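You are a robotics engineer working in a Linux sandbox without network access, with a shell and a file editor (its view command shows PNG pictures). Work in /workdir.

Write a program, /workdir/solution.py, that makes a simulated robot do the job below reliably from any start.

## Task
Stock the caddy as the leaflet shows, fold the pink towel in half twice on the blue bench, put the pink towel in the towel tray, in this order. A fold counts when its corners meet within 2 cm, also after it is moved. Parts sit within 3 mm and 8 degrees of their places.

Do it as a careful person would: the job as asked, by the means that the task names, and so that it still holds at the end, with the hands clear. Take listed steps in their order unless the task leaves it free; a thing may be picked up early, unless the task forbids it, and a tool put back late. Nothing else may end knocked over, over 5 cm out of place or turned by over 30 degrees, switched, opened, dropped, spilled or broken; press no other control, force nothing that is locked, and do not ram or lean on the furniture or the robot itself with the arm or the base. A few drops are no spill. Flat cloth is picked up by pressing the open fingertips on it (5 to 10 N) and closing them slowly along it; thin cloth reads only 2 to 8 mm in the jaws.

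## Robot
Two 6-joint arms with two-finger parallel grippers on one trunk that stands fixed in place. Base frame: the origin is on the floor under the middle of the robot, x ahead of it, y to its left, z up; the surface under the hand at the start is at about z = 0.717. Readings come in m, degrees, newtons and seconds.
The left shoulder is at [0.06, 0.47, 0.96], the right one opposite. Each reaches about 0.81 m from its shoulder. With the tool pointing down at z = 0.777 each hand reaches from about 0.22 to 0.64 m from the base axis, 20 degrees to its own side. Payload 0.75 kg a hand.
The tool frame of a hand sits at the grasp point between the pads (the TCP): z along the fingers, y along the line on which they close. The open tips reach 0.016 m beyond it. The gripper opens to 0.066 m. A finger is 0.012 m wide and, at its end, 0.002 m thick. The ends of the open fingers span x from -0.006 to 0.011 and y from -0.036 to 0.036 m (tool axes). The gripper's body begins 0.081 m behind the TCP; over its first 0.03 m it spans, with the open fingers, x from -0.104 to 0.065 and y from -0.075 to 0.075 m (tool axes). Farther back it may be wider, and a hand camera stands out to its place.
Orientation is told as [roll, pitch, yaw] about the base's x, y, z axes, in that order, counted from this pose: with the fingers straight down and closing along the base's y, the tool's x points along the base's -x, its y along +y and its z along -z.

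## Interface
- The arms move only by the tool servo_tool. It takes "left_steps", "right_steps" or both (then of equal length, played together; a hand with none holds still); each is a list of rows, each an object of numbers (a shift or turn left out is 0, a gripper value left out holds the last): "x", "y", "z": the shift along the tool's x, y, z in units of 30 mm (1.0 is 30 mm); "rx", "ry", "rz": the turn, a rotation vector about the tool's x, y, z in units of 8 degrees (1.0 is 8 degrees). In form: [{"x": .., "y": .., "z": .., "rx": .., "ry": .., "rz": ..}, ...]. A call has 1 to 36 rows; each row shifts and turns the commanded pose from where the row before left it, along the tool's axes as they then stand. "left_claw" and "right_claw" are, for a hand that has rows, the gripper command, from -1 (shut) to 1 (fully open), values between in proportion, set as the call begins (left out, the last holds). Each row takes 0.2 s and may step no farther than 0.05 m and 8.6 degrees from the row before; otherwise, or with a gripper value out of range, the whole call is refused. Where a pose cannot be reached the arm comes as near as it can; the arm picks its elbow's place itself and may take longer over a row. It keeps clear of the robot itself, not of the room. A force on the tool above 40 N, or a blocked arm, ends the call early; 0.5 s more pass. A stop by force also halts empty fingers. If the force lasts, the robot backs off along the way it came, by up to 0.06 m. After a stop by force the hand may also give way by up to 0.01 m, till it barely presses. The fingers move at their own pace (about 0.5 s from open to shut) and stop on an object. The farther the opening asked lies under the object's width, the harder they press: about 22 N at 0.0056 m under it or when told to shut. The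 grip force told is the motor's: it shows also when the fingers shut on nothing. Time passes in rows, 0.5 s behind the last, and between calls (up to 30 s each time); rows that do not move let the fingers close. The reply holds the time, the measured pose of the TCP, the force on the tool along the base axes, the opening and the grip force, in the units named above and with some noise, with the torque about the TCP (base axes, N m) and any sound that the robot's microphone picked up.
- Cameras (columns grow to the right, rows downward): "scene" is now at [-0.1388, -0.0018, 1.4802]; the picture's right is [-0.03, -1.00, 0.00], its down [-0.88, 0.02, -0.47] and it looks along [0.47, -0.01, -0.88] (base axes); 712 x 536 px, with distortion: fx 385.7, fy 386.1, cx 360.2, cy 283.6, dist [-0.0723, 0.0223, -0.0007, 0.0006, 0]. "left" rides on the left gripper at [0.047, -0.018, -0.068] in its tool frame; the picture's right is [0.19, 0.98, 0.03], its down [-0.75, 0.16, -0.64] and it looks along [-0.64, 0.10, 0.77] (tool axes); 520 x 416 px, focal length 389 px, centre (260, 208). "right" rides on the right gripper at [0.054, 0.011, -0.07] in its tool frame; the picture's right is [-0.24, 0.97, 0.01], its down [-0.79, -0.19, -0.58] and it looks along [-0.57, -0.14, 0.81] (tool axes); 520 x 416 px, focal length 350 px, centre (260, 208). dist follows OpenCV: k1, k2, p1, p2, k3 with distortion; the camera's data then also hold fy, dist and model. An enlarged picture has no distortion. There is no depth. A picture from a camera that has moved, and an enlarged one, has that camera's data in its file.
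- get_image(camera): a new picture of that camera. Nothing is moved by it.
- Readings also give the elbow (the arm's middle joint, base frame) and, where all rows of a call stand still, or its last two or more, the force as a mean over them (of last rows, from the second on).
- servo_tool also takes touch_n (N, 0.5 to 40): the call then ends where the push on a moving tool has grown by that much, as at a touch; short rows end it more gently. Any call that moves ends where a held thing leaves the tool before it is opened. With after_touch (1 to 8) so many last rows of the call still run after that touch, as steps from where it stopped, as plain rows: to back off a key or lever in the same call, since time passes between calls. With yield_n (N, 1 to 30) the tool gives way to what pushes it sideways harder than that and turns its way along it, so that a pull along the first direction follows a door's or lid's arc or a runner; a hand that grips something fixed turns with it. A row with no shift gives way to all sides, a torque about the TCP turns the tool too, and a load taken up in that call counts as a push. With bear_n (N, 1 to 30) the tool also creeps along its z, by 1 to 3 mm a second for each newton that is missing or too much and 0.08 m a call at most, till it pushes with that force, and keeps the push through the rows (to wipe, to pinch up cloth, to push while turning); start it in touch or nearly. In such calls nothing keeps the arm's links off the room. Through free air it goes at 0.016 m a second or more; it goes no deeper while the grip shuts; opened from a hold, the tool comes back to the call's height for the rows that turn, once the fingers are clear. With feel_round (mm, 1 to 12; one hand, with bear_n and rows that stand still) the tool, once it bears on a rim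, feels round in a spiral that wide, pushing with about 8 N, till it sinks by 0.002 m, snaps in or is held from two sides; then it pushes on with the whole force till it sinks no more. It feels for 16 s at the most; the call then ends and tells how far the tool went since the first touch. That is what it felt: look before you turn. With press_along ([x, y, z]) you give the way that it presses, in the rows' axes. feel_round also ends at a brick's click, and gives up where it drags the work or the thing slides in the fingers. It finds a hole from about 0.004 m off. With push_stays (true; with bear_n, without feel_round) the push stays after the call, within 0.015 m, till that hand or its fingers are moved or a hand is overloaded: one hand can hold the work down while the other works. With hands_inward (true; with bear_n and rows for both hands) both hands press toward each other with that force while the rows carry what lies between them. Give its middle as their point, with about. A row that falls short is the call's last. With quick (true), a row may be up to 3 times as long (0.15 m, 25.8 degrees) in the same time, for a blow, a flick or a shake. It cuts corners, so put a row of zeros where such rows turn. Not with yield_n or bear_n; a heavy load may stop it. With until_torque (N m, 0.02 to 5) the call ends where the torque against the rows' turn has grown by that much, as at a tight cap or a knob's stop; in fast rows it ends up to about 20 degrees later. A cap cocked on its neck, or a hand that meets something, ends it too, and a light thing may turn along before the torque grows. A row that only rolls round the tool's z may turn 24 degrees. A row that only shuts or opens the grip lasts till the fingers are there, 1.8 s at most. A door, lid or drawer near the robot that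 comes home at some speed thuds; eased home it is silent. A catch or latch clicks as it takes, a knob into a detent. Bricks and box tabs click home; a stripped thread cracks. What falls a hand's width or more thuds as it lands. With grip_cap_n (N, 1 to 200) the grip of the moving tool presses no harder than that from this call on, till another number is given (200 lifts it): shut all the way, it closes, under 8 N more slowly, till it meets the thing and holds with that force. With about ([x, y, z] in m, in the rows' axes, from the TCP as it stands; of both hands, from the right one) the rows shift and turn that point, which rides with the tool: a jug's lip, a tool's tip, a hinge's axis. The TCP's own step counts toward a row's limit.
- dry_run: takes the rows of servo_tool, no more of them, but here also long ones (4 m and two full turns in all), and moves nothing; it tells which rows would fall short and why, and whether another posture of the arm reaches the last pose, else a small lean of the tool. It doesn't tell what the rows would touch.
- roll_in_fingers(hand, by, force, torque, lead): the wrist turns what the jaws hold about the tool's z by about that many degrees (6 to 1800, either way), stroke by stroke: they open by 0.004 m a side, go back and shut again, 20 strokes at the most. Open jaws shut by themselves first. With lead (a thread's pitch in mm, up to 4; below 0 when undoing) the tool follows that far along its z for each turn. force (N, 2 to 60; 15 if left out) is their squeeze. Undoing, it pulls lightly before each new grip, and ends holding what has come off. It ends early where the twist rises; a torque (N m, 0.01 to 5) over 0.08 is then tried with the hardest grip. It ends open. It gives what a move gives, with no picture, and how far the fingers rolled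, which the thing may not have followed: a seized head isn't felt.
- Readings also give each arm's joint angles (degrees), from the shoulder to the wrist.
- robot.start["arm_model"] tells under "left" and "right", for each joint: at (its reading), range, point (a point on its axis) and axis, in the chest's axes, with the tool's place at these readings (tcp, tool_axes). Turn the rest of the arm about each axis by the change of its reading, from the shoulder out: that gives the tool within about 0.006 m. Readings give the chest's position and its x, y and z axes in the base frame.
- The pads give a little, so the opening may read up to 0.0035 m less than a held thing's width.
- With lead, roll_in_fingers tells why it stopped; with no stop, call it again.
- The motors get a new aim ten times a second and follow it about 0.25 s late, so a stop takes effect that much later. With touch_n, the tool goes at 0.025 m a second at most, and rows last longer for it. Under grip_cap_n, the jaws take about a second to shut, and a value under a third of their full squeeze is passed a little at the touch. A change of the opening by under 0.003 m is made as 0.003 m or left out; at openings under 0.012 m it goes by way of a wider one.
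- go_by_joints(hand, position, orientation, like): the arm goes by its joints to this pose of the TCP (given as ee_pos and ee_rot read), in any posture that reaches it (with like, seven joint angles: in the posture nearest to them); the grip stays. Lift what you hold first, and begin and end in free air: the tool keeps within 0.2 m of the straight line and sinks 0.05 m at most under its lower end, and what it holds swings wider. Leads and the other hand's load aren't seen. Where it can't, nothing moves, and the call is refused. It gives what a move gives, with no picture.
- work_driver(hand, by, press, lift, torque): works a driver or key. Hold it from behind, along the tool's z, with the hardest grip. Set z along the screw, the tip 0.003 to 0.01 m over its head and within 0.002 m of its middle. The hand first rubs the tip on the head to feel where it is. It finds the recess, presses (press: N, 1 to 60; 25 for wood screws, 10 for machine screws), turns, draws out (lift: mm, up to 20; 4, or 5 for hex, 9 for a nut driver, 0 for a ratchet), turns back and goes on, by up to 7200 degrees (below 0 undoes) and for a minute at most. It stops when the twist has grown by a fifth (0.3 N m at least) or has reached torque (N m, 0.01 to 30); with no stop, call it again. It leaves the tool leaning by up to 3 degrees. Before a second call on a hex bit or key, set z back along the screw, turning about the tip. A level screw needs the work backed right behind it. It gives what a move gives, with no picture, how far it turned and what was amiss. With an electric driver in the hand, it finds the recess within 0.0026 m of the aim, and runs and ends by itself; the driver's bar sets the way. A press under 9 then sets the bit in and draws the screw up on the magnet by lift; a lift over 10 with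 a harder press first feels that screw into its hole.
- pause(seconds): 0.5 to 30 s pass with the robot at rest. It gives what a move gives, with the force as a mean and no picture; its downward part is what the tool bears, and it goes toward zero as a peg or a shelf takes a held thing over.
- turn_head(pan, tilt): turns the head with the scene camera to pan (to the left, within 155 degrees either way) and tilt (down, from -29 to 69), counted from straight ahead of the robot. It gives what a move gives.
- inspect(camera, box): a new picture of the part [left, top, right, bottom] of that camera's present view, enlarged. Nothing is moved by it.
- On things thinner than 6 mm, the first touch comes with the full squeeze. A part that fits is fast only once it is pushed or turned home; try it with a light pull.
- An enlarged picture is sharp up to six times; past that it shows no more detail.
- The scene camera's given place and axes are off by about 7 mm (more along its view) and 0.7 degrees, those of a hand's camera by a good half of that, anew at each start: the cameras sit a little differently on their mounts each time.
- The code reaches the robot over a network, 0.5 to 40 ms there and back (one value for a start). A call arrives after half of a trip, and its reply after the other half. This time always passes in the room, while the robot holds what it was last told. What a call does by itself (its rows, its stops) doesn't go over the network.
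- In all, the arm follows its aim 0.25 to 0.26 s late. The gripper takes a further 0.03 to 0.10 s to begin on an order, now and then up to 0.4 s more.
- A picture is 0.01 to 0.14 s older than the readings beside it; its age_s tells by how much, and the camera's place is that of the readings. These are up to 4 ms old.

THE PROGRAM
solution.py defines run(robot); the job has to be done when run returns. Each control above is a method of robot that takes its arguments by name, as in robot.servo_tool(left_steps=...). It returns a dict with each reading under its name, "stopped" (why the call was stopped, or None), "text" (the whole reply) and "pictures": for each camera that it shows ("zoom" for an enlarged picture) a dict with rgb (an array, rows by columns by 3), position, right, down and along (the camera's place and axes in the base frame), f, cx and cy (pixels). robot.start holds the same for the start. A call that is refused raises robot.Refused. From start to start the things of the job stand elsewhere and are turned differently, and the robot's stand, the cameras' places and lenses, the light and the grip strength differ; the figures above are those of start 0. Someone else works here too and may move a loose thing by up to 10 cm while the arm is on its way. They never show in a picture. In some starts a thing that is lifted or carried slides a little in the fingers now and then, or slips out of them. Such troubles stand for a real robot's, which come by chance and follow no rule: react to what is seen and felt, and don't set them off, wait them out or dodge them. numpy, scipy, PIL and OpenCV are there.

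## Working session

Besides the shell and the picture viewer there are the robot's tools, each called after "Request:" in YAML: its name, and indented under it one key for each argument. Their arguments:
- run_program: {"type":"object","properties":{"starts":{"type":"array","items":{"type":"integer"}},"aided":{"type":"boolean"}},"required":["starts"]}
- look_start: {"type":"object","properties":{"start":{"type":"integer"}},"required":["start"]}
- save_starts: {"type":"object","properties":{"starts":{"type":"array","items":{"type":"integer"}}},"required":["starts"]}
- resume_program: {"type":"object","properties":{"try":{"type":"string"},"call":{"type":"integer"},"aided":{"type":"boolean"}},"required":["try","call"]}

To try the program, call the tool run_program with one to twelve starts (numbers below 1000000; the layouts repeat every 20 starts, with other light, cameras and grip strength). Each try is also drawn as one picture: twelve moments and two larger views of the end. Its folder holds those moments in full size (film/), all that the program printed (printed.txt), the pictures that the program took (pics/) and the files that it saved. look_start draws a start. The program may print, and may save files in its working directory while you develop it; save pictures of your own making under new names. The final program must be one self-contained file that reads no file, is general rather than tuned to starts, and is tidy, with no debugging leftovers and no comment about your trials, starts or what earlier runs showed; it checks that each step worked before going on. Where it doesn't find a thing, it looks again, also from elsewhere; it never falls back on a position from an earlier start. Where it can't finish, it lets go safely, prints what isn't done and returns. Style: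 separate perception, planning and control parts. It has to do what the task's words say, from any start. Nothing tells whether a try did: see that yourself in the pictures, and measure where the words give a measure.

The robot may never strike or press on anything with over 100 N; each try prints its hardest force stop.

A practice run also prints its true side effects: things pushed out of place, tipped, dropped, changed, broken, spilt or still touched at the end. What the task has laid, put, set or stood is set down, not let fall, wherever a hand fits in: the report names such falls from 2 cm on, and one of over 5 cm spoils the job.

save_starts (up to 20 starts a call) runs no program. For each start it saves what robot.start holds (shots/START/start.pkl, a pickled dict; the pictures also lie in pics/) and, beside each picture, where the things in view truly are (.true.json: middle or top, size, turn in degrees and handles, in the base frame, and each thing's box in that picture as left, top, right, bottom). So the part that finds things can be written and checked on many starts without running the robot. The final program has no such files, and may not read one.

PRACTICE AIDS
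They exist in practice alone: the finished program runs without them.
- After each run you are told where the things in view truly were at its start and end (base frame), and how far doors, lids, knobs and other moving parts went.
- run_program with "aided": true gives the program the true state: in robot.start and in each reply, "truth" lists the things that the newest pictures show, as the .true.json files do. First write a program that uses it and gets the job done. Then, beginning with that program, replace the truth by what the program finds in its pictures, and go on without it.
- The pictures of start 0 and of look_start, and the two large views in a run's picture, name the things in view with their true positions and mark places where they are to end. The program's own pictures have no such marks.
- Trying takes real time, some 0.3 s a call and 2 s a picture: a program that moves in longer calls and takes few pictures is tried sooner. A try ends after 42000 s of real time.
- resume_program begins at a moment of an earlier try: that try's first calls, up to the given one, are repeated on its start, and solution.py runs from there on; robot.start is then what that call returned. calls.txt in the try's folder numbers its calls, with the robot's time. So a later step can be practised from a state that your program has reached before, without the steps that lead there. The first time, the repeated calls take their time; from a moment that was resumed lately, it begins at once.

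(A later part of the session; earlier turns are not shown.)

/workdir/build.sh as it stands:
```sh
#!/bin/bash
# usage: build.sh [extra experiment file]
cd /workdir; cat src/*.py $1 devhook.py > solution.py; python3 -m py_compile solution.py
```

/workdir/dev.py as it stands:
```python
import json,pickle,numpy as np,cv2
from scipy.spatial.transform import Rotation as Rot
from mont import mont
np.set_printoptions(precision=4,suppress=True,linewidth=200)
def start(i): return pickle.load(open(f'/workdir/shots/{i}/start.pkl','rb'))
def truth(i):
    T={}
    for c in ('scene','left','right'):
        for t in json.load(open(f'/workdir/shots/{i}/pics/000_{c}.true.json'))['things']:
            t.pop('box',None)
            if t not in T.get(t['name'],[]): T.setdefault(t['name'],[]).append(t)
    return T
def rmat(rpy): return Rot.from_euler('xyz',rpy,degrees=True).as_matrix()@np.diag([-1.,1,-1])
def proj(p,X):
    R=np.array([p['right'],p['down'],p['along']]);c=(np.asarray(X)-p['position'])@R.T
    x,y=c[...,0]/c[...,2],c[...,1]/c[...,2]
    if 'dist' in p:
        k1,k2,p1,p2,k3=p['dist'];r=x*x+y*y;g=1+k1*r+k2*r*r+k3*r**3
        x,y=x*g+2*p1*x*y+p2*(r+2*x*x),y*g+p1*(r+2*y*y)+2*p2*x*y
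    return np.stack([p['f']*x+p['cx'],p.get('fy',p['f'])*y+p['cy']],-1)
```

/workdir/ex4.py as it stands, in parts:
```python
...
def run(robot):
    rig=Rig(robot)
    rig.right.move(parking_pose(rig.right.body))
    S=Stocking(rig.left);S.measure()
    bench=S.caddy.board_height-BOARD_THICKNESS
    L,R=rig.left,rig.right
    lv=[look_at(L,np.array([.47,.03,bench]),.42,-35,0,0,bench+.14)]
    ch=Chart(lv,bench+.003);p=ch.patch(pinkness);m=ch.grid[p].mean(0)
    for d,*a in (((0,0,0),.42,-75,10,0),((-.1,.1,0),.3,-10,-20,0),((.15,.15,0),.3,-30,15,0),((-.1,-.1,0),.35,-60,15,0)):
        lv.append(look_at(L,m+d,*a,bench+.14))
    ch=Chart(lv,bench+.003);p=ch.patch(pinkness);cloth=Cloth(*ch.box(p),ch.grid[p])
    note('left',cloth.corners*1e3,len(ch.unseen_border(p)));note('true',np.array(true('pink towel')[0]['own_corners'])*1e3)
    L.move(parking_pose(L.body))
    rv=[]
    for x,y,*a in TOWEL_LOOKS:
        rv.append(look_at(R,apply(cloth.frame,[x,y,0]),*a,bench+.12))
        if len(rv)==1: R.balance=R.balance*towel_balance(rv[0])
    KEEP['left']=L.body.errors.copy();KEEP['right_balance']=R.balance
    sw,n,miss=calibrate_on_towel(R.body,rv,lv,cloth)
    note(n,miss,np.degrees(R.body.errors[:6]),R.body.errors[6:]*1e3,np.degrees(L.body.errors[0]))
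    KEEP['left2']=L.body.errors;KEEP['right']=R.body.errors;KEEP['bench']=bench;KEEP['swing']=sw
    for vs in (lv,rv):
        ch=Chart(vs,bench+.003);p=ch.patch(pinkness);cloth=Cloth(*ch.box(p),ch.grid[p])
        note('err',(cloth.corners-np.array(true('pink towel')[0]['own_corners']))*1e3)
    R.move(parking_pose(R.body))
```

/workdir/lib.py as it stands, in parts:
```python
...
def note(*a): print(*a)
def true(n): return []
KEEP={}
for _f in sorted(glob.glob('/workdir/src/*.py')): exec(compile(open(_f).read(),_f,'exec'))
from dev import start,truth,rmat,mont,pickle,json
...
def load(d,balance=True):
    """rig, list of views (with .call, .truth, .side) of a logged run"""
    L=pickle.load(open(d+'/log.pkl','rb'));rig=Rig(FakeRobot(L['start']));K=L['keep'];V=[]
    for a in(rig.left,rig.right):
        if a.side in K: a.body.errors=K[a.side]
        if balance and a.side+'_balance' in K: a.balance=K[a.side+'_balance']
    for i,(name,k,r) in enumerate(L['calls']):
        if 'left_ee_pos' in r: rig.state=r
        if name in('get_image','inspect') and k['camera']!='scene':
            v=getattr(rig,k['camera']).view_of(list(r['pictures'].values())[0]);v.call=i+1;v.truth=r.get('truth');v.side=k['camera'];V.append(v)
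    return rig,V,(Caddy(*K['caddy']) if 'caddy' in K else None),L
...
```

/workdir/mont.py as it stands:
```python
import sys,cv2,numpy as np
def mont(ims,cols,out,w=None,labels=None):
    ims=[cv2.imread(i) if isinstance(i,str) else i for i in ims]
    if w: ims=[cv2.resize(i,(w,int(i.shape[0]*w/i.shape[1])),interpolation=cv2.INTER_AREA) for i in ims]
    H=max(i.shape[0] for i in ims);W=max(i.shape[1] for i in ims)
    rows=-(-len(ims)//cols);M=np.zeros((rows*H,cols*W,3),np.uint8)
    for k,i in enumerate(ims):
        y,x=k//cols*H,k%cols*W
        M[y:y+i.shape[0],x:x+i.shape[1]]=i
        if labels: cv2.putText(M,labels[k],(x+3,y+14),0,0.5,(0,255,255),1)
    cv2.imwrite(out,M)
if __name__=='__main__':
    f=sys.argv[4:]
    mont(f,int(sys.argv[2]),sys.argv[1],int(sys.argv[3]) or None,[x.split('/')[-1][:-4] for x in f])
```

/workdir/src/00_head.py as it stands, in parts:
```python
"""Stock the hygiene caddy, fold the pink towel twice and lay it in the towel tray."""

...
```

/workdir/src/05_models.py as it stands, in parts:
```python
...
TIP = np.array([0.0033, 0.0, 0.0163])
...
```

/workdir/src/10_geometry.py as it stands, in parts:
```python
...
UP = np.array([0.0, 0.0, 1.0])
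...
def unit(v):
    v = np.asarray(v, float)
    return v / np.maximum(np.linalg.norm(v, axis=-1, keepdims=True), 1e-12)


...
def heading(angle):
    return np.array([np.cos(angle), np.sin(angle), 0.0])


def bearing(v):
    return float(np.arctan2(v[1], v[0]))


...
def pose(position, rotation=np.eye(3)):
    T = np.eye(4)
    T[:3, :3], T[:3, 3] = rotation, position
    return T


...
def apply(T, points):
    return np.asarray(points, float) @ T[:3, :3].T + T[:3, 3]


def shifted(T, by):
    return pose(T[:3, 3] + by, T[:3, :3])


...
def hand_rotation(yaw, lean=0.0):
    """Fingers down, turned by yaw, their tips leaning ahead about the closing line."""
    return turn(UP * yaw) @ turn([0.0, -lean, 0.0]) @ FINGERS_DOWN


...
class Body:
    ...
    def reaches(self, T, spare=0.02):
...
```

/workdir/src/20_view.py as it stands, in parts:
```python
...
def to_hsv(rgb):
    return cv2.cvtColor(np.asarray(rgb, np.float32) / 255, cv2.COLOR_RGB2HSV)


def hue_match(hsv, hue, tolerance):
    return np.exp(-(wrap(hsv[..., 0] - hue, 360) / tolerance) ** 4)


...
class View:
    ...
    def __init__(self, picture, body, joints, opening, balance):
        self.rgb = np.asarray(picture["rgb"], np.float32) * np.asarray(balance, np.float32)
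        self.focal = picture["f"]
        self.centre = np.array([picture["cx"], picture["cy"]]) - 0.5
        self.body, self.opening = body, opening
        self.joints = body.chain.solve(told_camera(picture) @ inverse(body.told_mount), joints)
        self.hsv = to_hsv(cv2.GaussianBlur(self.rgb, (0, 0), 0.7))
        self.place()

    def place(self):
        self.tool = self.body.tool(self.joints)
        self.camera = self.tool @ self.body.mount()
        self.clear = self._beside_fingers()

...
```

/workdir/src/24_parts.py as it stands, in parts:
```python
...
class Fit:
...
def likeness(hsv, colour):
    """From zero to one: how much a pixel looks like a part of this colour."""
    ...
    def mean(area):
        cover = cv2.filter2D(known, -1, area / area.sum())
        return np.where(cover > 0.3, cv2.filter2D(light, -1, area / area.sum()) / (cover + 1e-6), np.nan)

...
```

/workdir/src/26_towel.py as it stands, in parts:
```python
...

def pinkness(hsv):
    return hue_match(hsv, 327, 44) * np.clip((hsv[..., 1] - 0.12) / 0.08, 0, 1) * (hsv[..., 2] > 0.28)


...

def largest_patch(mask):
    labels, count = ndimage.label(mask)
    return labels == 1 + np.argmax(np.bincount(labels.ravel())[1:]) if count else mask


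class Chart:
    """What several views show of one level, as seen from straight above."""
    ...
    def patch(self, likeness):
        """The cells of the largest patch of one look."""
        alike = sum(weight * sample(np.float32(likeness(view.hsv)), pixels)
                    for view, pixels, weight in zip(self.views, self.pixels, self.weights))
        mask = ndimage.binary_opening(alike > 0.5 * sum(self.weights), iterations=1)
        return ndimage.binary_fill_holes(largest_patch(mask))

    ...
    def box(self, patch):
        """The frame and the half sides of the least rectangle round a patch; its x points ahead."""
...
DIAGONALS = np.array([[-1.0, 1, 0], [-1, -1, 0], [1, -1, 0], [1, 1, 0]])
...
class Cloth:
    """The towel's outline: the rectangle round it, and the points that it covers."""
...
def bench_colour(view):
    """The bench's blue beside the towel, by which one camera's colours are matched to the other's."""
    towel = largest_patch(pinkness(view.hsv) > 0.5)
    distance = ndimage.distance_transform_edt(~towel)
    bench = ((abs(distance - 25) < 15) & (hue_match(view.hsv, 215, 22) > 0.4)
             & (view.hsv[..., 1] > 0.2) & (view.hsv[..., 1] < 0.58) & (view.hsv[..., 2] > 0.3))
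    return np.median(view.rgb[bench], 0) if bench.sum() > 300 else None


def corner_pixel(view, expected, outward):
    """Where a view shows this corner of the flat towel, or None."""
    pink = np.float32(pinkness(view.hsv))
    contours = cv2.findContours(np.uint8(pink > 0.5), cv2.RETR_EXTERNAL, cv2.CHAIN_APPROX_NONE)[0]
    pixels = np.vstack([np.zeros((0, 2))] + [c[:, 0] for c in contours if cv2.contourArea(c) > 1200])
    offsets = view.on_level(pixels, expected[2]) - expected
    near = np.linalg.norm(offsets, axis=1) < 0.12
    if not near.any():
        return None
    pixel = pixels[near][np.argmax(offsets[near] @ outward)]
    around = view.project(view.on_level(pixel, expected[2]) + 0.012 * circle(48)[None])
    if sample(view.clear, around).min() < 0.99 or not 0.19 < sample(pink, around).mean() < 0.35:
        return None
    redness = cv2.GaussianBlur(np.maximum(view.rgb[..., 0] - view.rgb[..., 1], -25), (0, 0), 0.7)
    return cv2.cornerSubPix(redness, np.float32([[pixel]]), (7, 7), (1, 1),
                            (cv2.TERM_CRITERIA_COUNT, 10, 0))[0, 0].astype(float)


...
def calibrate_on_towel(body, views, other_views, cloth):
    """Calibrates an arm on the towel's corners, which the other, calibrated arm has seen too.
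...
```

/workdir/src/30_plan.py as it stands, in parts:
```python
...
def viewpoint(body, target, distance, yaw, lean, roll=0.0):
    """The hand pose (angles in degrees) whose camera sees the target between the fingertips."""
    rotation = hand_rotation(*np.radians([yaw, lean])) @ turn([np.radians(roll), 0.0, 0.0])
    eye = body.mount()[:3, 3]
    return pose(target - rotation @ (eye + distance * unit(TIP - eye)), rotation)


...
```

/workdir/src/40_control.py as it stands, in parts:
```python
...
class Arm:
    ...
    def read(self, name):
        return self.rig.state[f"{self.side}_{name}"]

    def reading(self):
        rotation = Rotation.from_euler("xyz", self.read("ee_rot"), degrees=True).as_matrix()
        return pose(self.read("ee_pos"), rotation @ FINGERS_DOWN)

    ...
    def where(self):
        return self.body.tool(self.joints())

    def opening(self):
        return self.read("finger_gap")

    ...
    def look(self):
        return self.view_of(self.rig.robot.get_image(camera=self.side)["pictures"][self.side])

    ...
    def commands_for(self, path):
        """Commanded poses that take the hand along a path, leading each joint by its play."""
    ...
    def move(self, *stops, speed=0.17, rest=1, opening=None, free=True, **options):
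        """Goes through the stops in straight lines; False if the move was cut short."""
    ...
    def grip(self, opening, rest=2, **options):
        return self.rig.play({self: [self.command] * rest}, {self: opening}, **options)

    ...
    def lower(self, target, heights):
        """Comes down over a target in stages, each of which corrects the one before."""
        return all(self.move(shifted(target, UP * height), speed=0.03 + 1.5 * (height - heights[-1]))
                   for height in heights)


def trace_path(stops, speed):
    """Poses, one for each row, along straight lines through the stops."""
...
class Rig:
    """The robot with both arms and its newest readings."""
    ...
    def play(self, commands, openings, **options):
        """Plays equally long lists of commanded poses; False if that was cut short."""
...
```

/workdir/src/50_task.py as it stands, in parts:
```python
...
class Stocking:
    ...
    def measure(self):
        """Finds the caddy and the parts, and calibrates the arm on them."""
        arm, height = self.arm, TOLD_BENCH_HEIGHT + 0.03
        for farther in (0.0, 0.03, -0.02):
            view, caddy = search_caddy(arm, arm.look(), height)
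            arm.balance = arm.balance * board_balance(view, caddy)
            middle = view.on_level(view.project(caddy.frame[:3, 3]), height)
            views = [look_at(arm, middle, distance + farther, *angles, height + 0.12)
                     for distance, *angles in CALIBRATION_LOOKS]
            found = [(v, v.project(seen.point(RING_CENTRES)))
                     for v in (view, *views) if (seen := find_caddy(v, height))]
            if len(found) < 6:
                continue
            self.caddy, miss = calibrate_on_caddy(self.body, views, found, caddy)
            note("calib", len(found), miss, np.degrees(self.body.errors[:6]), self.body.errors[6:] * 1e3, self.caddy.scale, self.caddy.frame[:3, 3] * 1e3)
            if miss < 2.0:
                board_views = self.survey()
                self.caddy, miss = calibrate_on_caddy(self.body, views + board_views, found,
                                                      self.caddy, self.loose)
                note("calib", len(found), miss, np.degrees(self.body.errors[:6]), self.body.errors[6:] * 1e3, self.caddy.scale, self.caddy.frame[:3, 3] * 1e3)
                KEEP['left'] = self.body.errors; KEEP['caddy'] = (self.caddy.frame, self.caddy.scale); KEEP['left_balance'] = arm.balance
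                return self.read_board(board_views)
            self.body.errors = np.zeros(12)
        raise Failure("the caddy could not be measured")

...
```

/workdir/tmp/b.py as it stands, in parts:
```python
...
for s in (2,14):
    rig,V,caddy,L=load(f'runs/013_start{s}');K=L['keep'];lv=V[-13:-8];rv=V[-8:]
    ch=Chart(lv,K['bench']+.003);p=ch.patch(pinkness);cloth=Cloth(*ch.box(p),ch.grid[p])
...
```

```bash
cd /workdir && python3 - <<'E'
p='/workdir/src/26_towel.py';s=open(p).read()
a=s.index('def pinkness');b=s.index('def largest_patch')
s=s[:a]+'''def pinkness(view):
    """From zero to one: how much each pixel looks like the towel; glare makes it paler."""
    hsv = view.hsv
    least = np.where(view.glare[..., 0], 0.05, 0.12)
    return (hue_match(hsv, 325, 48) * np.clip((hsv[..., 1] - least) / 0.08, 0, 1)
            * (hsv[..., 2] > 0.25) * ~view.glare[..., 1]).astype(np.float32)


def tealness(view):
    hsv = view.hsv
    return hue_match(hsv, 180, 17) * np.clip((hsv[..., 1] - 0.4) / 0.1, 0, 1) * (hsv[..., 2] > 0.15)


'''+s[b:]
s=s.replace("np.float32(likeness(view.hsv))","likeness(view)").replace("np.float32(pinkness(view.hsv))","pinkness(view)").replace("pinkness(view.hsv)","pinkness(view)")
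open(p,'w').write(s)
p='/workdir/src/20_view.py';s=open(p).read()
s=s.replace('''        self.focal = picture["f"]''','''        self.glare = cv2.GaussianBlur(np.asarray(picture["rgb"], np.float32), (0, 0), 1.0) > 246
        self.focal = picture["f"]''')
open(p,'w').write(s)
E
cat > tmp/a.py <<'E'
import sys;sys.path.insert(0,'/workdir')
from lib import *
C={}
for s in (0,2,13,14,16,19):
    rig,V,caddy,L=load(f'runs/013_start{s}');K=L['keep'];lv=V[-13:-8];rv=V[-8:]
    rig.right.body.errors=np.zeros(12)
    def reb(g):
        for v in rv: v.rgb=np.float32(v.rgb*g);v.hsv=to_hsv(cv2.GaussianBlur(v.rgb,(0,0),.7));v.place()
    reb(1/K['right_balance']);g=bench_colour(lv[0])/bench_colour(rv[0]);reb(g)
    ch=Chart(lv,K['bench']+.003);p=ch.patch(pinkness);cloth=Cloth(*ch.box(p),ch.grid[p])
    sw,n,miss=calibrate_on_towel(rig.right.body,rv,lv,cloth);print(s,n,round(miss,2))
    tr=np.array([t for t in rv[0].truth if t['name']=='pink towel'][0]['own_corners'])
    ch=Chart(lv+rv,K['bench']+.003);p=ch.patch(pinkness);cloth=Cloth(*ch.box(p),ch.grid[p]);off=(cloth.corners-tr).mean(0);off[2]=0
    C[tuple(L['start']['left_ee_pos'])]=dict(n=s,left=rig.left.body.errors.tolist(),right=rig.right.body.errors.tolist(),lb=K['left_balance'].tolist(),rb=g.tolist(),bench=float(K['bench']),off=off.tolist())
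open('cache.py','w').write('CACHE='+repr(C)+'''
def cached(robot):
    rig=Rig(robot);p=np.array(robot.start['left_ee_pos']);c=CACHE[min(CACHE,key=lambda k:np.linalg.norm(p-k))]
    rig.left.body.errors=np.array(c['left']);rig.right.body.errors=np.array(c['right']);rig.left.balance=np.array(c['lb']);rig.right.balance=np.array(c['rb'])
    KEEP.update(left=rig.left.body.errors,right=rig.right.body.errors,left_balance=rig.left.balance,right_balance=rig.right.balance,bench=c['bench'],off=np.array(c['off']))
    return rig,c['n'],c['bench'],np.array(c['off'])
def snap(robot,centre,half=.22):
    p=robot.start['pictures']['scene'];R=np.array([p['right'],p['down'],p['along']])
    c=(np.array(centre)+DIAGONALS*half-p['position'])@R.T;px=c[:,:2]/c[:,2:]*p['f']+[p['cx'],p['cy']]
    h,w=p['rgb'].shape[:2];lo=np.maximum(px.min(0),0);hi=np.minimum(px.max(0),[w,h])
    robot.inspect(camera='scene',box=[int(x) for x in (*lo,*hi)])
def tc():
    t=true('pink towel')
    return np.array(t[0]['own_corners'])+KEEP['off'] if t else np.zeros((4,3))
''')
E
python3 tmp/a.py | grep -v corners
cat > ex5.py <<'E'
def tip_pose(p,yaw,lean):
    R=hand_rotation(yaw,lean);return pose(p-R@TIP,R)
def both(rig,stops,speed=.08,rest=1,opening=None):
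    paths={a:trace_path([a.where(),*s],speed) for a,s in stops.items()}
    n=max(map(len,paths.values()))
    return rig.play({a:a.commands_for([p[min(len(p)-1,int((k+1)*len(p)/n-1e-9))] for k in range(n)]+p[-1:]*rest) for a,p in paths.items()},{a:opening for a in stops})
def pinch(arm,T,width):
    arm.move(shifted(T,UP*.05),opening=width);arm.lower(T,(.02,.006))
    down=[float(x) for x in -UP@arm.command[:3,:3]];z0=arm.reading()[2,3]
    arm.grip(width,rest=10,bear_n=7,press_along=down);note('bear',(apply(arm.where(),TIP)-apply(T,TIP))*1e3,arm.read('force'),arm.rig.state['text'].split('chest axes')[1][50:])
    for w in np.linspace(width,0,5)[1:]: arm.grip(w,rest=3,bear_n=7,press_along=down)
    note('pinched',arm.opening(),(apply(arm.where(),TIP)-apply(T,TIP))*1e3,arm.read('force'))
    arm.command=shifted(arm.command,UP*(arm.reading()[2,3]-z0-.01))
    arm.move(shifted(T,UP*.012),speed=.03,rest=3);note('lifted',arm.opening(),(apply(arm.where(),TIP)-apply(T,TIP))*1e3,arm.read('force'))
def run(robot):
    rig,n,bench,off=cached(robot);L,R=rig.left,rig.right
    c=tc();c[:,2]=bench+.003;m=c.mean(0);X=unit(c[2]+c[3]-c[0]-c[1]);Y=np.cross(UP,X);yaw0=bearing(X)
    width,turned,lean={0:(.04,0,35),16:(.03,0,35),14:(.03,40,38)}[n]
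    take={};put={}
    for arm,far,near,s in ((L,3,0,1),(R,2,1,-1)):
        yaw=yaw0-s*np.radians(turned);line=heading(yaw+s*np.pi/2)
        p=c[far]-.012*X-.008*s*Y-line*width/2;d=p-c[far]
        take[arm]=(p,yaw,np.radians(lean));put[arm]=c[near]+d-2*(d@X)*X
        note(arm.side,arm.body.reaches(tip_pose(*take[arm])))
    both(rig,{a:[shifted(tip_pose(*take[a]),UP*.1-.05*X)] for a in take},.17)
    for a in take: pinch(a,tip_pose(*take[a]),width);a.look()
    snap(robot,m);note(tc()*1e3)
    def at(a,u):
        p,yaw,lean=take[a];return tip_pose(p+u*(put[a]-p)+UP*(.012+.11*np.sin(np.pi*u)),yaw,lean)
    for us in ((.1,.2,.3,.4,.5),(.6,.7,.8),(.9,1.)):
        both(rig,{a:[at(a,u) for u in us] for a in take},.07,2);snap(robot,m);note(us[-1],(tc()-c[[0,1,1,0]])*1e3,L.opening(),R.opening())
    L.look();R.look()
    both(rig,{a:[at(a,1)] for a in take},.07,4,opening=.04);L.look();R.look();note('open',(tc()-c[[0,1,1,0]])*1e3)
    both(rig,{a:[shifted(at(a,1),UP*.06)] for a in take},.07,2)
    both(rig,{a:[viewpoint(a.body,put[a]+.03*X,.25,0,-15)] for a in take},.17,4,opening=.066);L.look();R.look();snap(robot,m);note('end',(tc()-c[[0,1,1,0]])*1e3,true('pink towel'))
E
./build.sh "cache.py ex5.py"
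cat > pics.py <<'E'
import sys,pickle,numpy as np
from mont import mont
run,starts,cols,w=sys.argv[1],sys.argv[2].split(','),int(sys.argv[3]),int(sys.argv[4]);sel=eval(sys.argv[5]) if len(sys.argv)>5 else None
ims=[];lab=[]
for s in starts:
    L=pickle.load(open(f'runs/{run}_start{s}/log.pkl','rb'))
    P=[(i+1,k['camera'],list(r['pictures'].values())[0]['rgb']) for i,(n,k,r) in enumerate(L['calls']) if n in('get_image','inspect')]
    for j in (sel or range(len(P))):
        if j>=len(P): ims.append(np.zeros((10,10,3),np.uint8));lab.append('');continue
        i,c,im=P[j];im=np.array(im,np.uint8)[:,:,::-1];ims.append((im if c=='scene' else im[::-1,::-1]).copy());lab.append(f'{s}:{j} c{i} {c[0]}')
mont(ims,cols,'tmp/m.png',w,lab)
E
```

```text
0 13 0.55
2 14 0.88
13 8 0.7
14 14 0.41
16 12 0.87
19 13 0.72
```

Request:
run_program:
  starts: [0,14,16]
  aided: true

```text
start 0: the program ran to its end; ended at 47 s after 38 calls; force stops 0; side effects: none; picture: runs/014_start0/film.png
truly, at the start (base frame, m): mouthwash beaker middle [0.434, 0.26, 0.76], turned -88.0 degrees; polish tub middle [0.4, 0.427, 0.746], turned 99.0 degrees; brushing timer middle [0.434, 0.386, 0.76], turned 143.0 degrees; microbrush tube middle [0.345, 0.469, 0.757], turned -87.0 degrees; mixing pot middle [0.302, 0.408, 0.743], turned -8.0 degrees; mixing pot middle [0.276, 0.317, 0.743], turned 96.0 degrees; varnish bottle middle [0.354, 0.378, 0.755], turned -130.0 degrees; varnish bottle middle [0.366, 0.258, 0.755], turned -88.0 degrees; floss dispenser middle [0.32, 0.334, 0.748], turned 26.0 degrees; pink towel middle [0.467, 0.018, 0.72], its own corners [[0.307, 0.171, 0.72], [0.315, -0.131, 0.721], [0.619, -0.129, 0.72], [0.611, 0.174, 0.72]], 100%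 lying open; blue bench top [0.592, 0.018, 0.717], turned -88.0 degrees; towel tray top [0.433, -0.288, 0.721], turned -81.0 degrees; hygiene set-up board middle [0.435, 0.347, 0.721], turned -88.0 degrees; hygiene caddy middle [0.541, 0.351, 0.737], turned -88.0 degrees; towel tray middle [0.433, -0.288, 0.728], turned -81.0 degrees
truly, at the end (base frame, m): mouthwash beaker middle [0.434, 0.26, 0.76], turned -88.0 degrees; polish tub middle [0.4, 0.427, 0.746], turned 99.0 degrees; brushing timer middle [0.434, 0.386, 0.76], turned 143.0 degrees; microbrush tube middle [0.345, 0.469, 0.757], turned -87.0 degrees; mixing pot middle [0.302, 0.408, 0.743], turned -8.0 degrees; mixing pot middle [0.276, 0.317, 0.743], turned 96.0 degrees; varnish bottle middle [0.354, 0.378, 0.755], turned -130.0 degrees; varnish bottle middle [0.366, 0.258, 0.755], turned -88.0 degrees; floss dispenser middle [0.32, 0.334, 0.748], turned 26.0 degrees; pink towel middle [0.354, 0.02, 0.725], its own corners [[0.315, 0.164, 0.72], [0.328, -0.122, 0.721], [0.355, -0.099, 0.734], [0.319, 0.159, 0.742]], 45% lying open; blue bench top [0.592, 0.018, 0.717], turned -88.0 degrees; towel tray top [0.433, -0.288, 0.721], turned -81.0 degrees; towel tray middle [0.433, -0.288, 0.728], turned -81.0 degrees; hygiene set-up board middle [0.435, 0.347, 0.721], turned -88.0 degrees; hygiene caddy middle [0.541, 0.351, 0.737], turned -88.0 degrees

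start 14: the program ran to its end; ended at 50 s after 38 calls; force stops 0; side effects: none; picture: runs/014_start14/film.png
truly, at the start (base frame, m): mouthwash beaker middle [0.45, 0.255, 0.766], turned -83.0 degrees; polish tub middle [0.443, 0.421, 0.75], turned -3.0 degrees; brushing timer middle [0.421, 0.363, 0.765], turned 175.0 degrees; microbrush tube middle [0.369, 0.429, 0.762], turned 104.0 degrees; mixing pot middle [0.297, 0.424, 0.747], turned 100.0 degrees; mixing pot middle [0.335, 0.224, 0.747], turned 64.0 degrees; varnish bottle middle [0.344, 0.329, 0.76], turned 165.0 degrees; varnish bottle middle [0.377, 0.246, 0.76], turned -83.0 degrees; floss dispenser middle [0.288, 0.287, 0.752], turned 54.0 degrees; pink towel middle [0.505, 0.011, 0.722], its own corners [[0.332, 0.15, 0.722], [0.366, -0.151, 0.723], [0.668, -0.124, 0.722], [0.635, 0.177, 0.722]], 100% lying open; blue bench top [0.629, 0.02, 0.719], turned -83.0 degrees; towel tray top [0.567, -0.314, 0.723], turned -80.0 degrees; hygiene set-up board middle [0.446, 0.336, 0.723], turned -83.0 degrees; hygiene caddy middle [0.561, 0.349, 0.74], turned -83.0 degrees; towel tray middle [0.567, -0.314, 0.728], turned -80.0 degrees
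truly, at the end (base frame, m): mouthwash beaker middle [0.45, 0.255, 0.766], turned -83.0 degrees; microbrush tube middle [0.369, 0.429, 0.762], turned 104.0 degrees; mixing pot middle [0.297, 0.424, 0.747], turned 100.0 degrees; mixing pot middle [0.335, 0.224, 0.747], turned 64.0 degrees; varnish bottle middle [0.344, 0.329, 0.76], turned 165.0 degrees; varnish bottle middle [0.377, 0.246, 0.76], turned -83.0 degrees; floss dispenser middle [0.288, 0.287, 0.752], turned 54.0 degrees; pink towel middle [0.472, -0.017, 0.725], its own corners [[0.37, 0.158, 0.722], [0.383, -0.146, 0.723], [0.435, -0.178, 0.722], [0.626, 0.032, 0.722]], 68% lying open; blue bench top [0.629, 0.02, 0.719], turned -83.0 degrees; towel tray top [0.567, -0.314, 0.723], turned -80.0 degrees; hygiene set-up board middle [0.446, 0.336, 0.723], turned -83.0 degrees; towel tray middle [0.567, -0.314, 0.728], turned -80.0 degrees; hygiene caddy middle [0.561, 0.349, 0.74], turned -83.0 degrees; caddy leaflet middle [0.8, 0.022, 0.848], turned -84.0 degrees

start 16: the program ran to its end; ended at 54 s after 38 calls; force stops 0; side effects: none; picture: runs/014_start16/film.png
truly, at the start (base frame, m): mouthwash beaker middle [0.447, 0.243, 0.767], turned -92.0 degrees; polish tub middle [0.456, 0.429, 0.751], turned -87.0 degrees; brushing timer middle [0.401, 0.336, 0.765], turned 27.0 degrees; microbrush tube middle [0.4, 0.417, 0.762], turned -144.0 degrees; mixing pot middle [0.308, 0.429, 0.748], turned 29.0 degrees; mixing pot middle [0.318, 0.263, 0.748], turned -139.0 degrees; varnish bottle middle [0.354, 0.423, 0.76], turned -133.0 degrees; varnish bottle middle [0.356, 0.37, 0.76], turned 160.0 degrees; floss dispenser middle [0.303, 0.337, 0.753], turned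 98.0 degrees; pink towel middle [0.463, -0.003, 0.725], its own corners [[0.314, 0.162, 0.725], [0.299, -0.14, 0.726], [0.602, -0.161, 0.725], [0.617, 0.141, 0.725]], 100% lying open; blue bench top [0.587, -0.013, 0.722], turned -92.0 degrees; towel tray top [0.434, -0.321, 0.726], turned -132.0 degrees; hygiene set-up board middle [0.456, 0.328, 0.726], turned -92.0 degrees; hygiene caddy middle [0.575, 0.323, 0.742], turned -92.0 degrees; towel tray middle [0.434, -0.321, 0.732], turned -132.0 degrees; caddy leaflet middle [0.743, -0.106, 0.862], turned -93.0 degrees
truly, at the end (base frame, m): mouthwash beaker middle [0.447, 0.243, 0.767], turned -92.0 degrees; polish tub middle [0.456, 0.429, 0.751], turned -87.0 degrees; brushing timer middle [0.401, 0.336, 0.765], turned 27.0 degrees; microbrush tube middle [0.4, 0.417, 0.762], turned -144.0 degrees; mixing pot middle [0.308, 0.429, 0.748], turned 29.0 degrees; mixing pot middle [0.318, 0.263, 0.748], turned -139.0 degrees; varnish bottle middle [0.354, 0.423, 0.76], turned -133.0 degrees; varnish bottle middle [0.356, 0.37, 0.76], turned 160.0 degrees; floss dispenser middle [0.303, 0.337, 0.753], turned 98.0 degrees; pink towel middle [0.399, 0.028, 0.73], its own corners [[0.308, 0.154, 0.725], [0.32, -0.135, 0.726], [0.551, 0.007, 0.725], [0.304, 0.156, 0.735]], 59% lying open; blue bench top [0.587, -0.013, 0.722], turned -92.0 degrees; towel tray top [0.434, -0.321, 0.726], turned -132.0 degrees; hygiene set-up board middle [0.456, 0.328, 0.726], turned -92.0 degrees; towel tray middle [0.434, -0.321, 0.732], turned -132.0 degrees; hygiene caddy middle [0.575, 0.323, 0.742], turned -92.0 degrees; caddy leaflet middle [0.743, -0.106, 0.862], turned -93.0 degrees
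```

```bash
cd /workdir && for s in 0 14 16; do echo == $s; cut -c1-420 runs/014_start$s/out.txt | head -30; done; python3 pics.py 014 0,14,16 7 230 "(0,2,3,4,5,12,12,6,7,8,9,10,11,1)"
```

```text
== 0
[0 0s] left True
[0 0s] right True
[5 10s] bear [5.0 -2.2 2.4] [-3.9, 1.5, 8.5] 0.0, 1.0]] head pan, tilt: [-1.5, 61.9]
[9 15s] pinched 0.0052 [5.8 -6.7 2.4] [-2.5, 2.9, 8.7]
[10 17s] lifted 0.0045 [-2.5 0.5 6.3] [1.4, -1.7, -1.5]
[15 24s] bear [4.2 5.4 -0.6] [-5.0, -3.4, 7.9] 0.0, 1.0]] head pan, tilt: [-1.5, 61.9]
[19 29s] pinched 0.0083 [6.9 9.4 0.8] [-1.0, 0.8, 8.2]
[20 31s] lifted 0.004 [-2.9 3.7 6.4] [4.3, 6.1, -2.0]
[22 31s] [[323.5 170.0 720.0]  [345.5 -132.0 721.0]  [625.5 -96.0 727.0]  [597.5 156.0 720.0]]
[24 35s] 0.5 [[17.0 -1.0 0.5]  [28.0 -1.0 1.5]  [174.0 34.0 122.5]  [151.0 -22.0 109.5]] 0.0048 0.004
[26 38s] 0.8 [[17.0 -1.0 0.5]  [28.0 -1.0 1.5]  [92.0 37.0 75.5]  [69.0 -22.0 62.5]] 0.0047 0.004
[28 40s] 1 [[9.0 -1.0 0.5]  [16.0 1.0 1.5]  [39.0 35.0 11.5]  [17.0 -19.0 7.5]] 0.0046 0.004
[33 42s] open [[7.0 -9.0 0.5]  [13.0 10.0 1.5]  [37.0 37.0 16.5]  [13.0 -14.0 20.5]]
[38 47s] end [[8.0 -7.0 0.5]  [13.0 9.0 1.5]  [40.0 32.0 14.5]  [12.0 -12.0 22.5]] [{'name': 'pink towel', 'centre': [0.354, 0.02, 0.725], 'corners': [[0.293, -0.111, 0.721], [0.417, -0.125, 0.725], [0.414, 0.164, 0.736], [0.284, 0.148, 0.72]], 'top_z': 0.743, 'own_corners': [[0.315, 0.164, 0.72], [0.328, -0.122, 0.721], [0.355, -0.099, 0.734], [0.319, 0.159, 0.742]], 'lies_open': 0.45}]
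[38 47s] wall 165.9 cpu 0.5977
== 14
[0 0s] left True
[0 0s] right True
[5 9s] bear [3.0 -4.2 2.1] [-4.4, 2.6, 8.7] 0.0, 1.0]] head pan, tilt: [-6.2, 57.7]
[9 20s] pinched 0 [5.1 -6.9 2.5] [-3.3, 2.1, 8.5]
[10 22s] lifted 0 [-2.8 -0.3 11.0] [3.4, -3.1, -3.6]
[15 29s] bear [5.5 4.2 0.2] [-4.6, -2.7, 7.5] 0.0, 1.0]] head pan, tilt: [-6.2, 57.7]
[19 34s] pinched 0.0027 [6.2 9.5 0.2] [1.0, 0.0, 6.8]
[20 36s] lifted 0.0027 [-1.8 2.1 7.0] [5.8, 2.3, -2.2]
[22 36s] [[349.3 151.7 722.0]  [383.3 -148.3 723.0]  [648.3 -102.3 728.0]  [642.3 160.7 722.0]]
[24 40s] 0.5 [[36.0 7.0 -1.5]  [17.0 5.0 -0.5]  [155.0 39.0 120.5]  [308.0 -90.0 -1.5]] 0 0.0027
[26 43s] 0.8 [[38.0 8.0 -1.5]  [17.0 5.0 -0.5]  [79.0 32.0 74.5]  [294.0 -118.0 -1.5]] 0 0.0027
[27 44s] !! None {'right hand out of reach, approached as far as the arm can': "row 1 (row 1: the arm can't take that pose from this posture; short by 0.006 m and 0.0 degrees)"}
[28 44s] 1 [[38.0 8.0 -1.5]  [17.0 5.0 -0.5]  [77.0 31.0 70.5]  [294.0 -118.0 -1.5]] 0 0.0027
[31 46s] !! None {'right hand out of reach, approached as far as the arm can': 'row 4 (row 4: joint 4 at its end (1 is at the shoulder); short by 0.012 m and 0.0 degrees)'}
[33 46s] open [[38.0 8.0 -1.5]  [17.0 5.0 -0.5]  [69.0 -27.0 -1.5]  [294.0 -118.0 -1.5]]
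[35 50s] !! None {'right hand out of reach, approached as far as the arm can': "row 1 (row 1: the arm can't take that pose from this posture; short by 0.011 m and 7.0 degrees)"}
[38 50s] end [[38.0 8.0 -1.5]  [17.0 5.0 -0.5]  [69.0 -27.0 -1.5]  [294.0 -118.0 -1.5]] [{'name': 'pink towel', 'centre': [0.472, -0.017, 0.725], 'corners': [[0.513, -0.137, 0.722], [0.626, 0.032, 0.722], [0.37, 0.158, 0.722], [0.383, -0.146, 0.723]], 'top_z': 0.741, 'own_corners': [[0.37, 0.158, 0.722], [0.383, -0.146, 0.723], [0.435, -0.178, 0.722], [0.626, 0.032, 0.722]], 'lies_open': 0.68}]
[38 50s] wall 112.7 cpu 0.6007
== 16
[0 0s] left True
[0 0s] right True
[5 10s] bear [2.5 -0.5 4.8] [-3.4, 3.0, 8.1] 0.0, 1.0]] head pan, tilt: [-5.2, 56.5]
[8 14s] !! stopped in row 3 (left hand): the held thing left the tool; the commanded pose is now the measured one {}
[9 17s] pinched 0.0058 [7.8 -7.3 5.3] [-4.8, 3.2, 7.2]
[10 18s] lifted 0.0058 [1.0 -1.9 15.1] [3.4, -3.5, -2.2]
[15 25s] bear [3.7 5.5 3.1] [-3.3, -2.4, 9.3] 0.0, 1.0]] head pan, tilt: [-5.2, 56.5]
[19 36s] pinched 0 [7.4 6.3 3.0] [-3.0, 0.0, 9.2]
[20 38s] lifted 0 [-3.4 -1.7 8.1] [0.4, 1.6, -1.8]
[22 38s] [[341.0 167.9 725.0]  [321.0 -135.1 726.0]  [618.0 -143.1 725.0]  [614.0 128.9 725.0]]
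[24 42s] 0.5 [[12.0 3.0 0.2]  [22.0 3.0 1.2]  [292.0 100.0 0.2]  [150.0 -21.0 108.2]] 0.0057 0
[26 44s] 0.8 [[12.0 3.0 0.2]  [22.0 3.0 1.2]  [273.0 127.0 0.2]  [69.0 -18.0 62.2]] 0.0057 0
[28 47s] 1 [[1.0 6.0 0.2]  [21.0 6.0 1.2]  [252.0 147.0 0.2]  [18.0 -11.0 6.2]] 0.0057 0
[33 49s] open [[-6.0 -11.0 0.2]  [21.0 6.0 1.2]  [252.0 147.0 0.2]  [14.0 -13.0 20.2]]
[38 54s] end [[-6.0 -8.0 0.2]  [21.0 5.0 1.2]  [252.0 147.0 0.2]  [-10.0 -6.0 10.2]] [{'name': 'pink towel', 'centre': [0.399, 0.028, 0.73], 'corners': [[0.32, -0.135, 0.726], [0.484, -0.102, 0.725], [0.42, 0.161, 0.725], [0.304, 0.156, 0.735]], 'top_z': 0.752, 'own_corners': [[0.308, 0.154, 0.725], [0.32, -0.135, 0.726], [0.551, 0.007, 0.725], [0.304, 0.156, 0.735]], 'lies_open': 0.59}]
[38 54s] wall 203.5 cpu 0.6502
```

View /workdir/tmp/m.png

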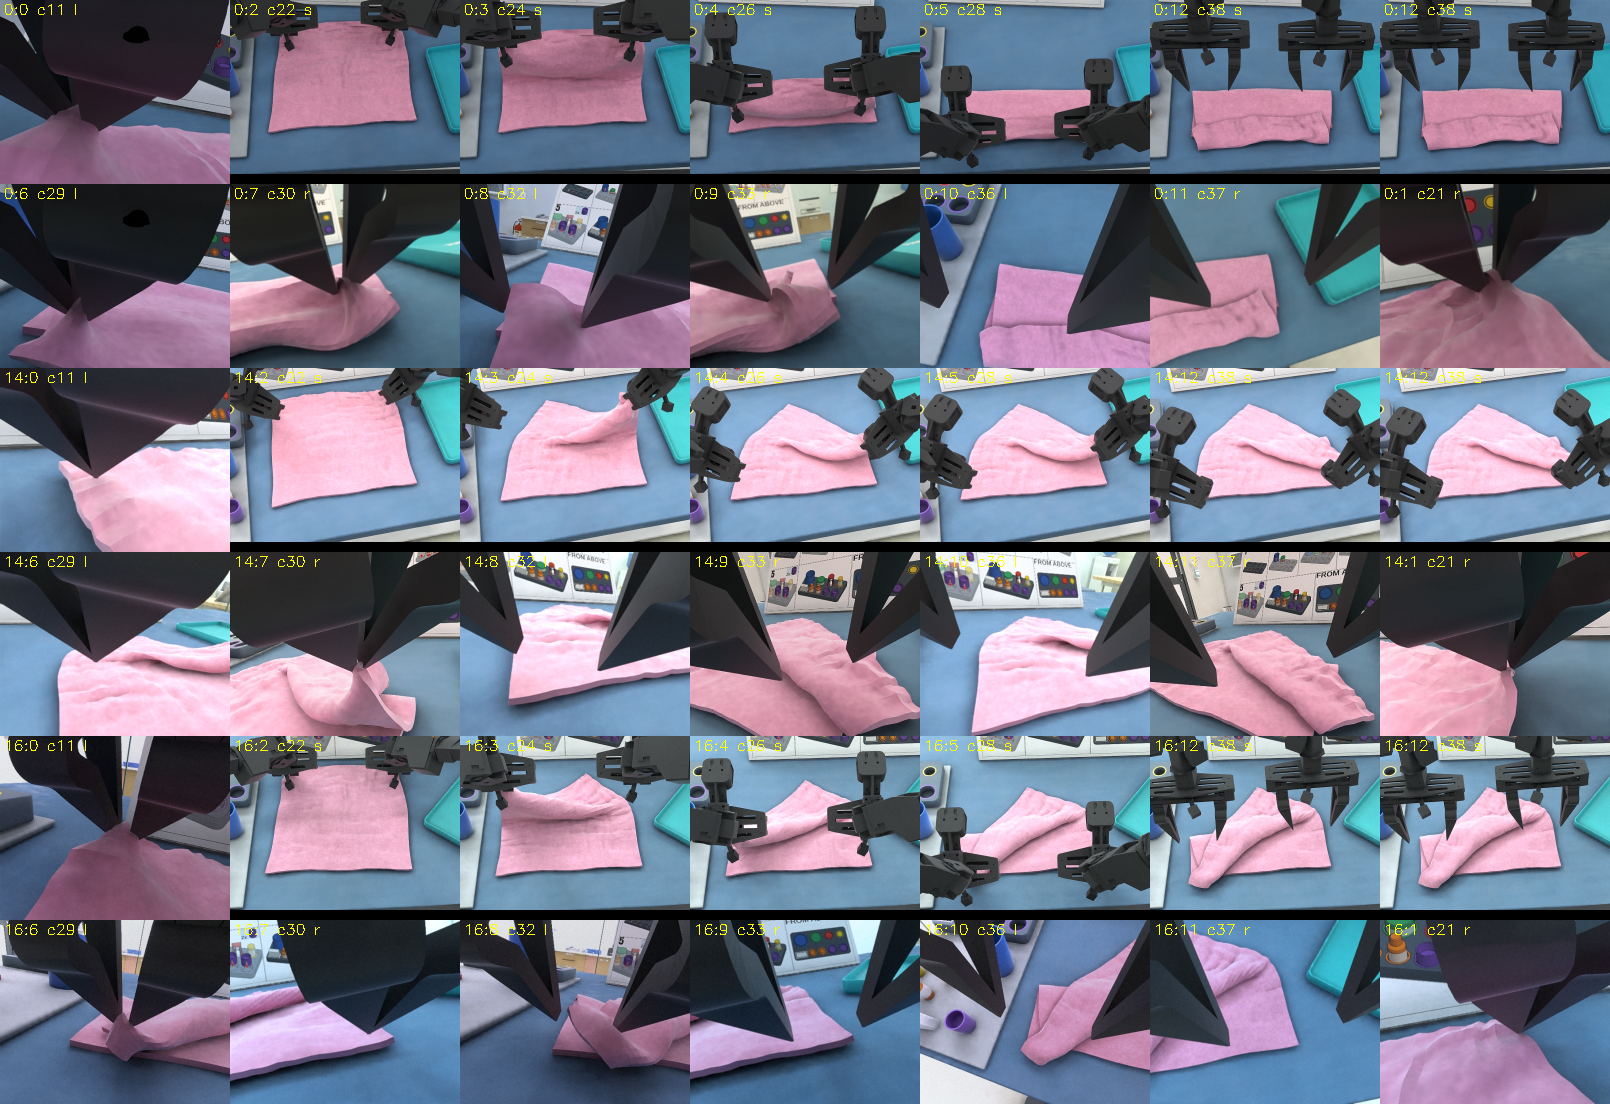

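```bash
cd /workdir && cat > tl.py <<'E'
import sys,pickle,numpy as np
np.set_printoptions(linewidth=220)
L=pickle.load(open(f'runs/{sys.argv[1]}_start{sys.argv[2]}/log.pkl','rb'));a,b=int(sys.argv[3]),int(sys.argv[4])
c0=None
for i,(n,k,r) in enumerate(L['calls']):
    t=[t for t in r.get('truth',[]) if t['name']=='pink towel']
    if not t or n!='servo_tool' or not a<=i+1<=b: continue
    c=np.array(t[0]['own_corners']);c0=c if c0 is None else c0
    s='left' if 'left_steps' in k else 'right'
    print(i+1,r['t'],s[0],'B' if 'bear_n' in k else ' ',r[s+'_finger_gap'],r[s+'_grip_force'],np.round(np.array(r[s+'_ee_pos'])*1e3).astype(int),r[s+'_force'][2],np.round((c-c0)*1e3).astype(int).ravel(),t[0]['top_z'])
E
python3 tl.py 014 0 1 21; python3 tl.py 014 14 1 21;  python3 pics.py 014 0,14 3 520 "(0,1,2)"
```

```text
1 3.0 l   0.066 0.0 [544 151 836] 0.6 [0 0 0 0 0 0 0 0 0 0 0 0] 0.723
2 4.3 l   0.04 0.1 [594 151 786] 1.0 [0 0 0 0 0 0 0 0 0 0 0 0] 0.723
3 5.7 l   0.04 0.0 [596 149 756] 1.3 [0 0 0 0 0 0 0 0 0 0 0 0] 0.723
4 7.0 l   0.04 0.1 [595 150 743] 1.9 [0 0 0 0 0 0 0 0 0 0 0 0] 0.723
5 9.6 l B 0.0399 0.0 [599 147 738] 8.5 [ 5  2  0  0  2  0  0  0  0  3 -4  0] 0.722
6 10.9 l B 0.0297 0.1 [599 145 738] 9.0 [ 13   5   0   4   5   0   3   7   0   1 -10  -1] 0.726
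7 12.2 l B 0.0199 0.2 [599 144 738] 9.6 [ 14   6   0   4   5   0   3   7   0   0 -14  -1] 0.728
8 14.1 l B 0.0095 1.0 [599 142 738] 6.2 [ 17   7   0   5   6   0   5   8   0  -5 -17  -1] 0.733
9 15.4 l B 0.0052 13.6 [599 142 738] 8.7 [ 17   7   0  10   6   0   7  21   0  -4 -21  -1] 0.732
10 17.2 l   0.0045 22.3 [591 149 742] -1.5 [ 17   7   0  14   6   0  11  27   0 -11 -15   0] 0.737
12 18.5 r   0.04 0.1 [ 599 -110  785] 1.6 [ 17   7   0  14   6   0  11  27   0 -11 -15   0] 0.737
13 20.1 r   0.04 0.1 [ 601 -110  754] 1.8 [ 17   7   0  14   6   0  11  27   0 -11 -15   0] 0.737
14 21.4 r   0.04 0.1 [ 601 -112  740] 1.6 [ 17   7   0  14   6   0  11  27   0 -11 -15   0] 0.737
15 24.0 r B 0.0398 0.0 [ 607 -108  734] 7.9 [ 16   6   0  19   5   0  17  32   1 -11 -15   0] 0.737
16 25.3 r B 0.0298 0.1 [ 608 -107  733] 8.8 [ 16   6   0  19   4   0  18  28   1 -11 -15   0] 0.737
17 26.6 r B 0.0205 1.9 [ 608 -106  734] 8.6 [ 16   5   0  22   4   0  18  28   4 -11 -15   0] 0.737
18 28.0 r B 0.0111 7.9 [ 609 -105  735] 6.6 [ 16   1   0  28   0   0  17  36   3 -11 -15   0] 0.736
19 29.1 r B 0.0083 17.5 [ 610 -105  735] 8.2 [ 17  -1   0  30  -1   0  17  39   0 -12 -16   0] 0.736
20 30.8 r   0.004 22.3 [ 600 -110  741] -2.0 [ 17  -1   0  31  -1   0   7  33   7 -13 -18   0] 0.738
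1 2.8 l   0.0659 0.0 [557 145 840] 1.6 [0 0 0 0 0 0 0 0 0 0 0 0] 0.724
2 4.1 l   0.03 0.0 [608 152 788] 1.3 [0 0 0 0 0 0 0 0 0 0 0 0] 0.724
3 5.5 l   0.03 0.1 [607 151 760] 2.7 [0 0 0 0 0 0 0 0 0 0 0 0] 0.724
4 6.8 l   0.03 0.0 [606 150 748] 1.0 [0 0 0 0 0 0 0 0 0 0 0 0] 0.724
5 9.4 l B 0.03 0.1 [609 148 742] 8.7 [ 5  2  0 -1  1  0  0  0  0  2 -3 -1] 0.724
6 11.4 l B 0.023 0.0 [611 146 742] 8.4 [10  3  0 -1  3  0  0  0  0  3 -7 -1] 0.724
7 12.8 l B 0.0132 0.7 [611 145 742] 9.4 [ 13   3   0   0   5   0   0   1   0  -1 -10  -1] 0.724
8 14.1 l B 0.007 0.0 [611 145 742] 7.5 [ 20   6   0   5  11   0   1   9   0   0 -16   0] 0.729
9 20.1 l B 0.0 8.1 [611 145 742] 8.5 [ 20   6   0   5  11   0   1   9   0   2 -14   1] 0.726
10 21.8 l   0.0 8.1 [604 152 751] -3.6 [20  6  0  5 11  0  1  9  0  1 -7  0] 0.725
12 23.2 r   0.03 0.0 [ 641 -114  797] 1.3 [20  6  0  5 11  0  1  9  0  1 -7  0] 0.725
13 24.8 r   0.03 0.0 [ 643 -116  762] 1.4 [20  6  0  5 11  0  1  9  0  1 -7  0] 0.725
14 26.1 r   0.03 0.1 [ 644 -115  749] 1.6 [20  6  0  5 11  0  1  9  0  1 -7  0] 0.725
15 28.7 r B 0.03 0.0 [ 649 -113  743] 7.5 [20  6  0  5 10  0  5 13  0  1 -7  0] 0.725
16 30.1 r B 0.0224 0.0 [ 649 -110  743] 8.1 [20  6  0  8  9  0 -1 22  0  1 -7  0] 0.725
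17 31.9 r B 0.0132 0.8 [ 649 -109  743] 9.5 [20  6  0 13  7  0 -3 25  0  2 -7  0] 0.725
18 33.2 r B 0.007 0.2 [ 649 -108  743] 7.9 [ 20   5   0  16   6   0  -8  28   0   7 -12   0] 0.726
19 34.4 r B 0.0027 21.5 [ 650 -108  743] 6.8 [ 19   4   0  19   5   0 -10  31   0   7 -12   0] 0.73
20 36.1 r   0.0027 20.7 [ 642 -114  750] -2.2 [ 19   4   0  19   5   0 -18  24   6   9 -14   0] 0.738
```

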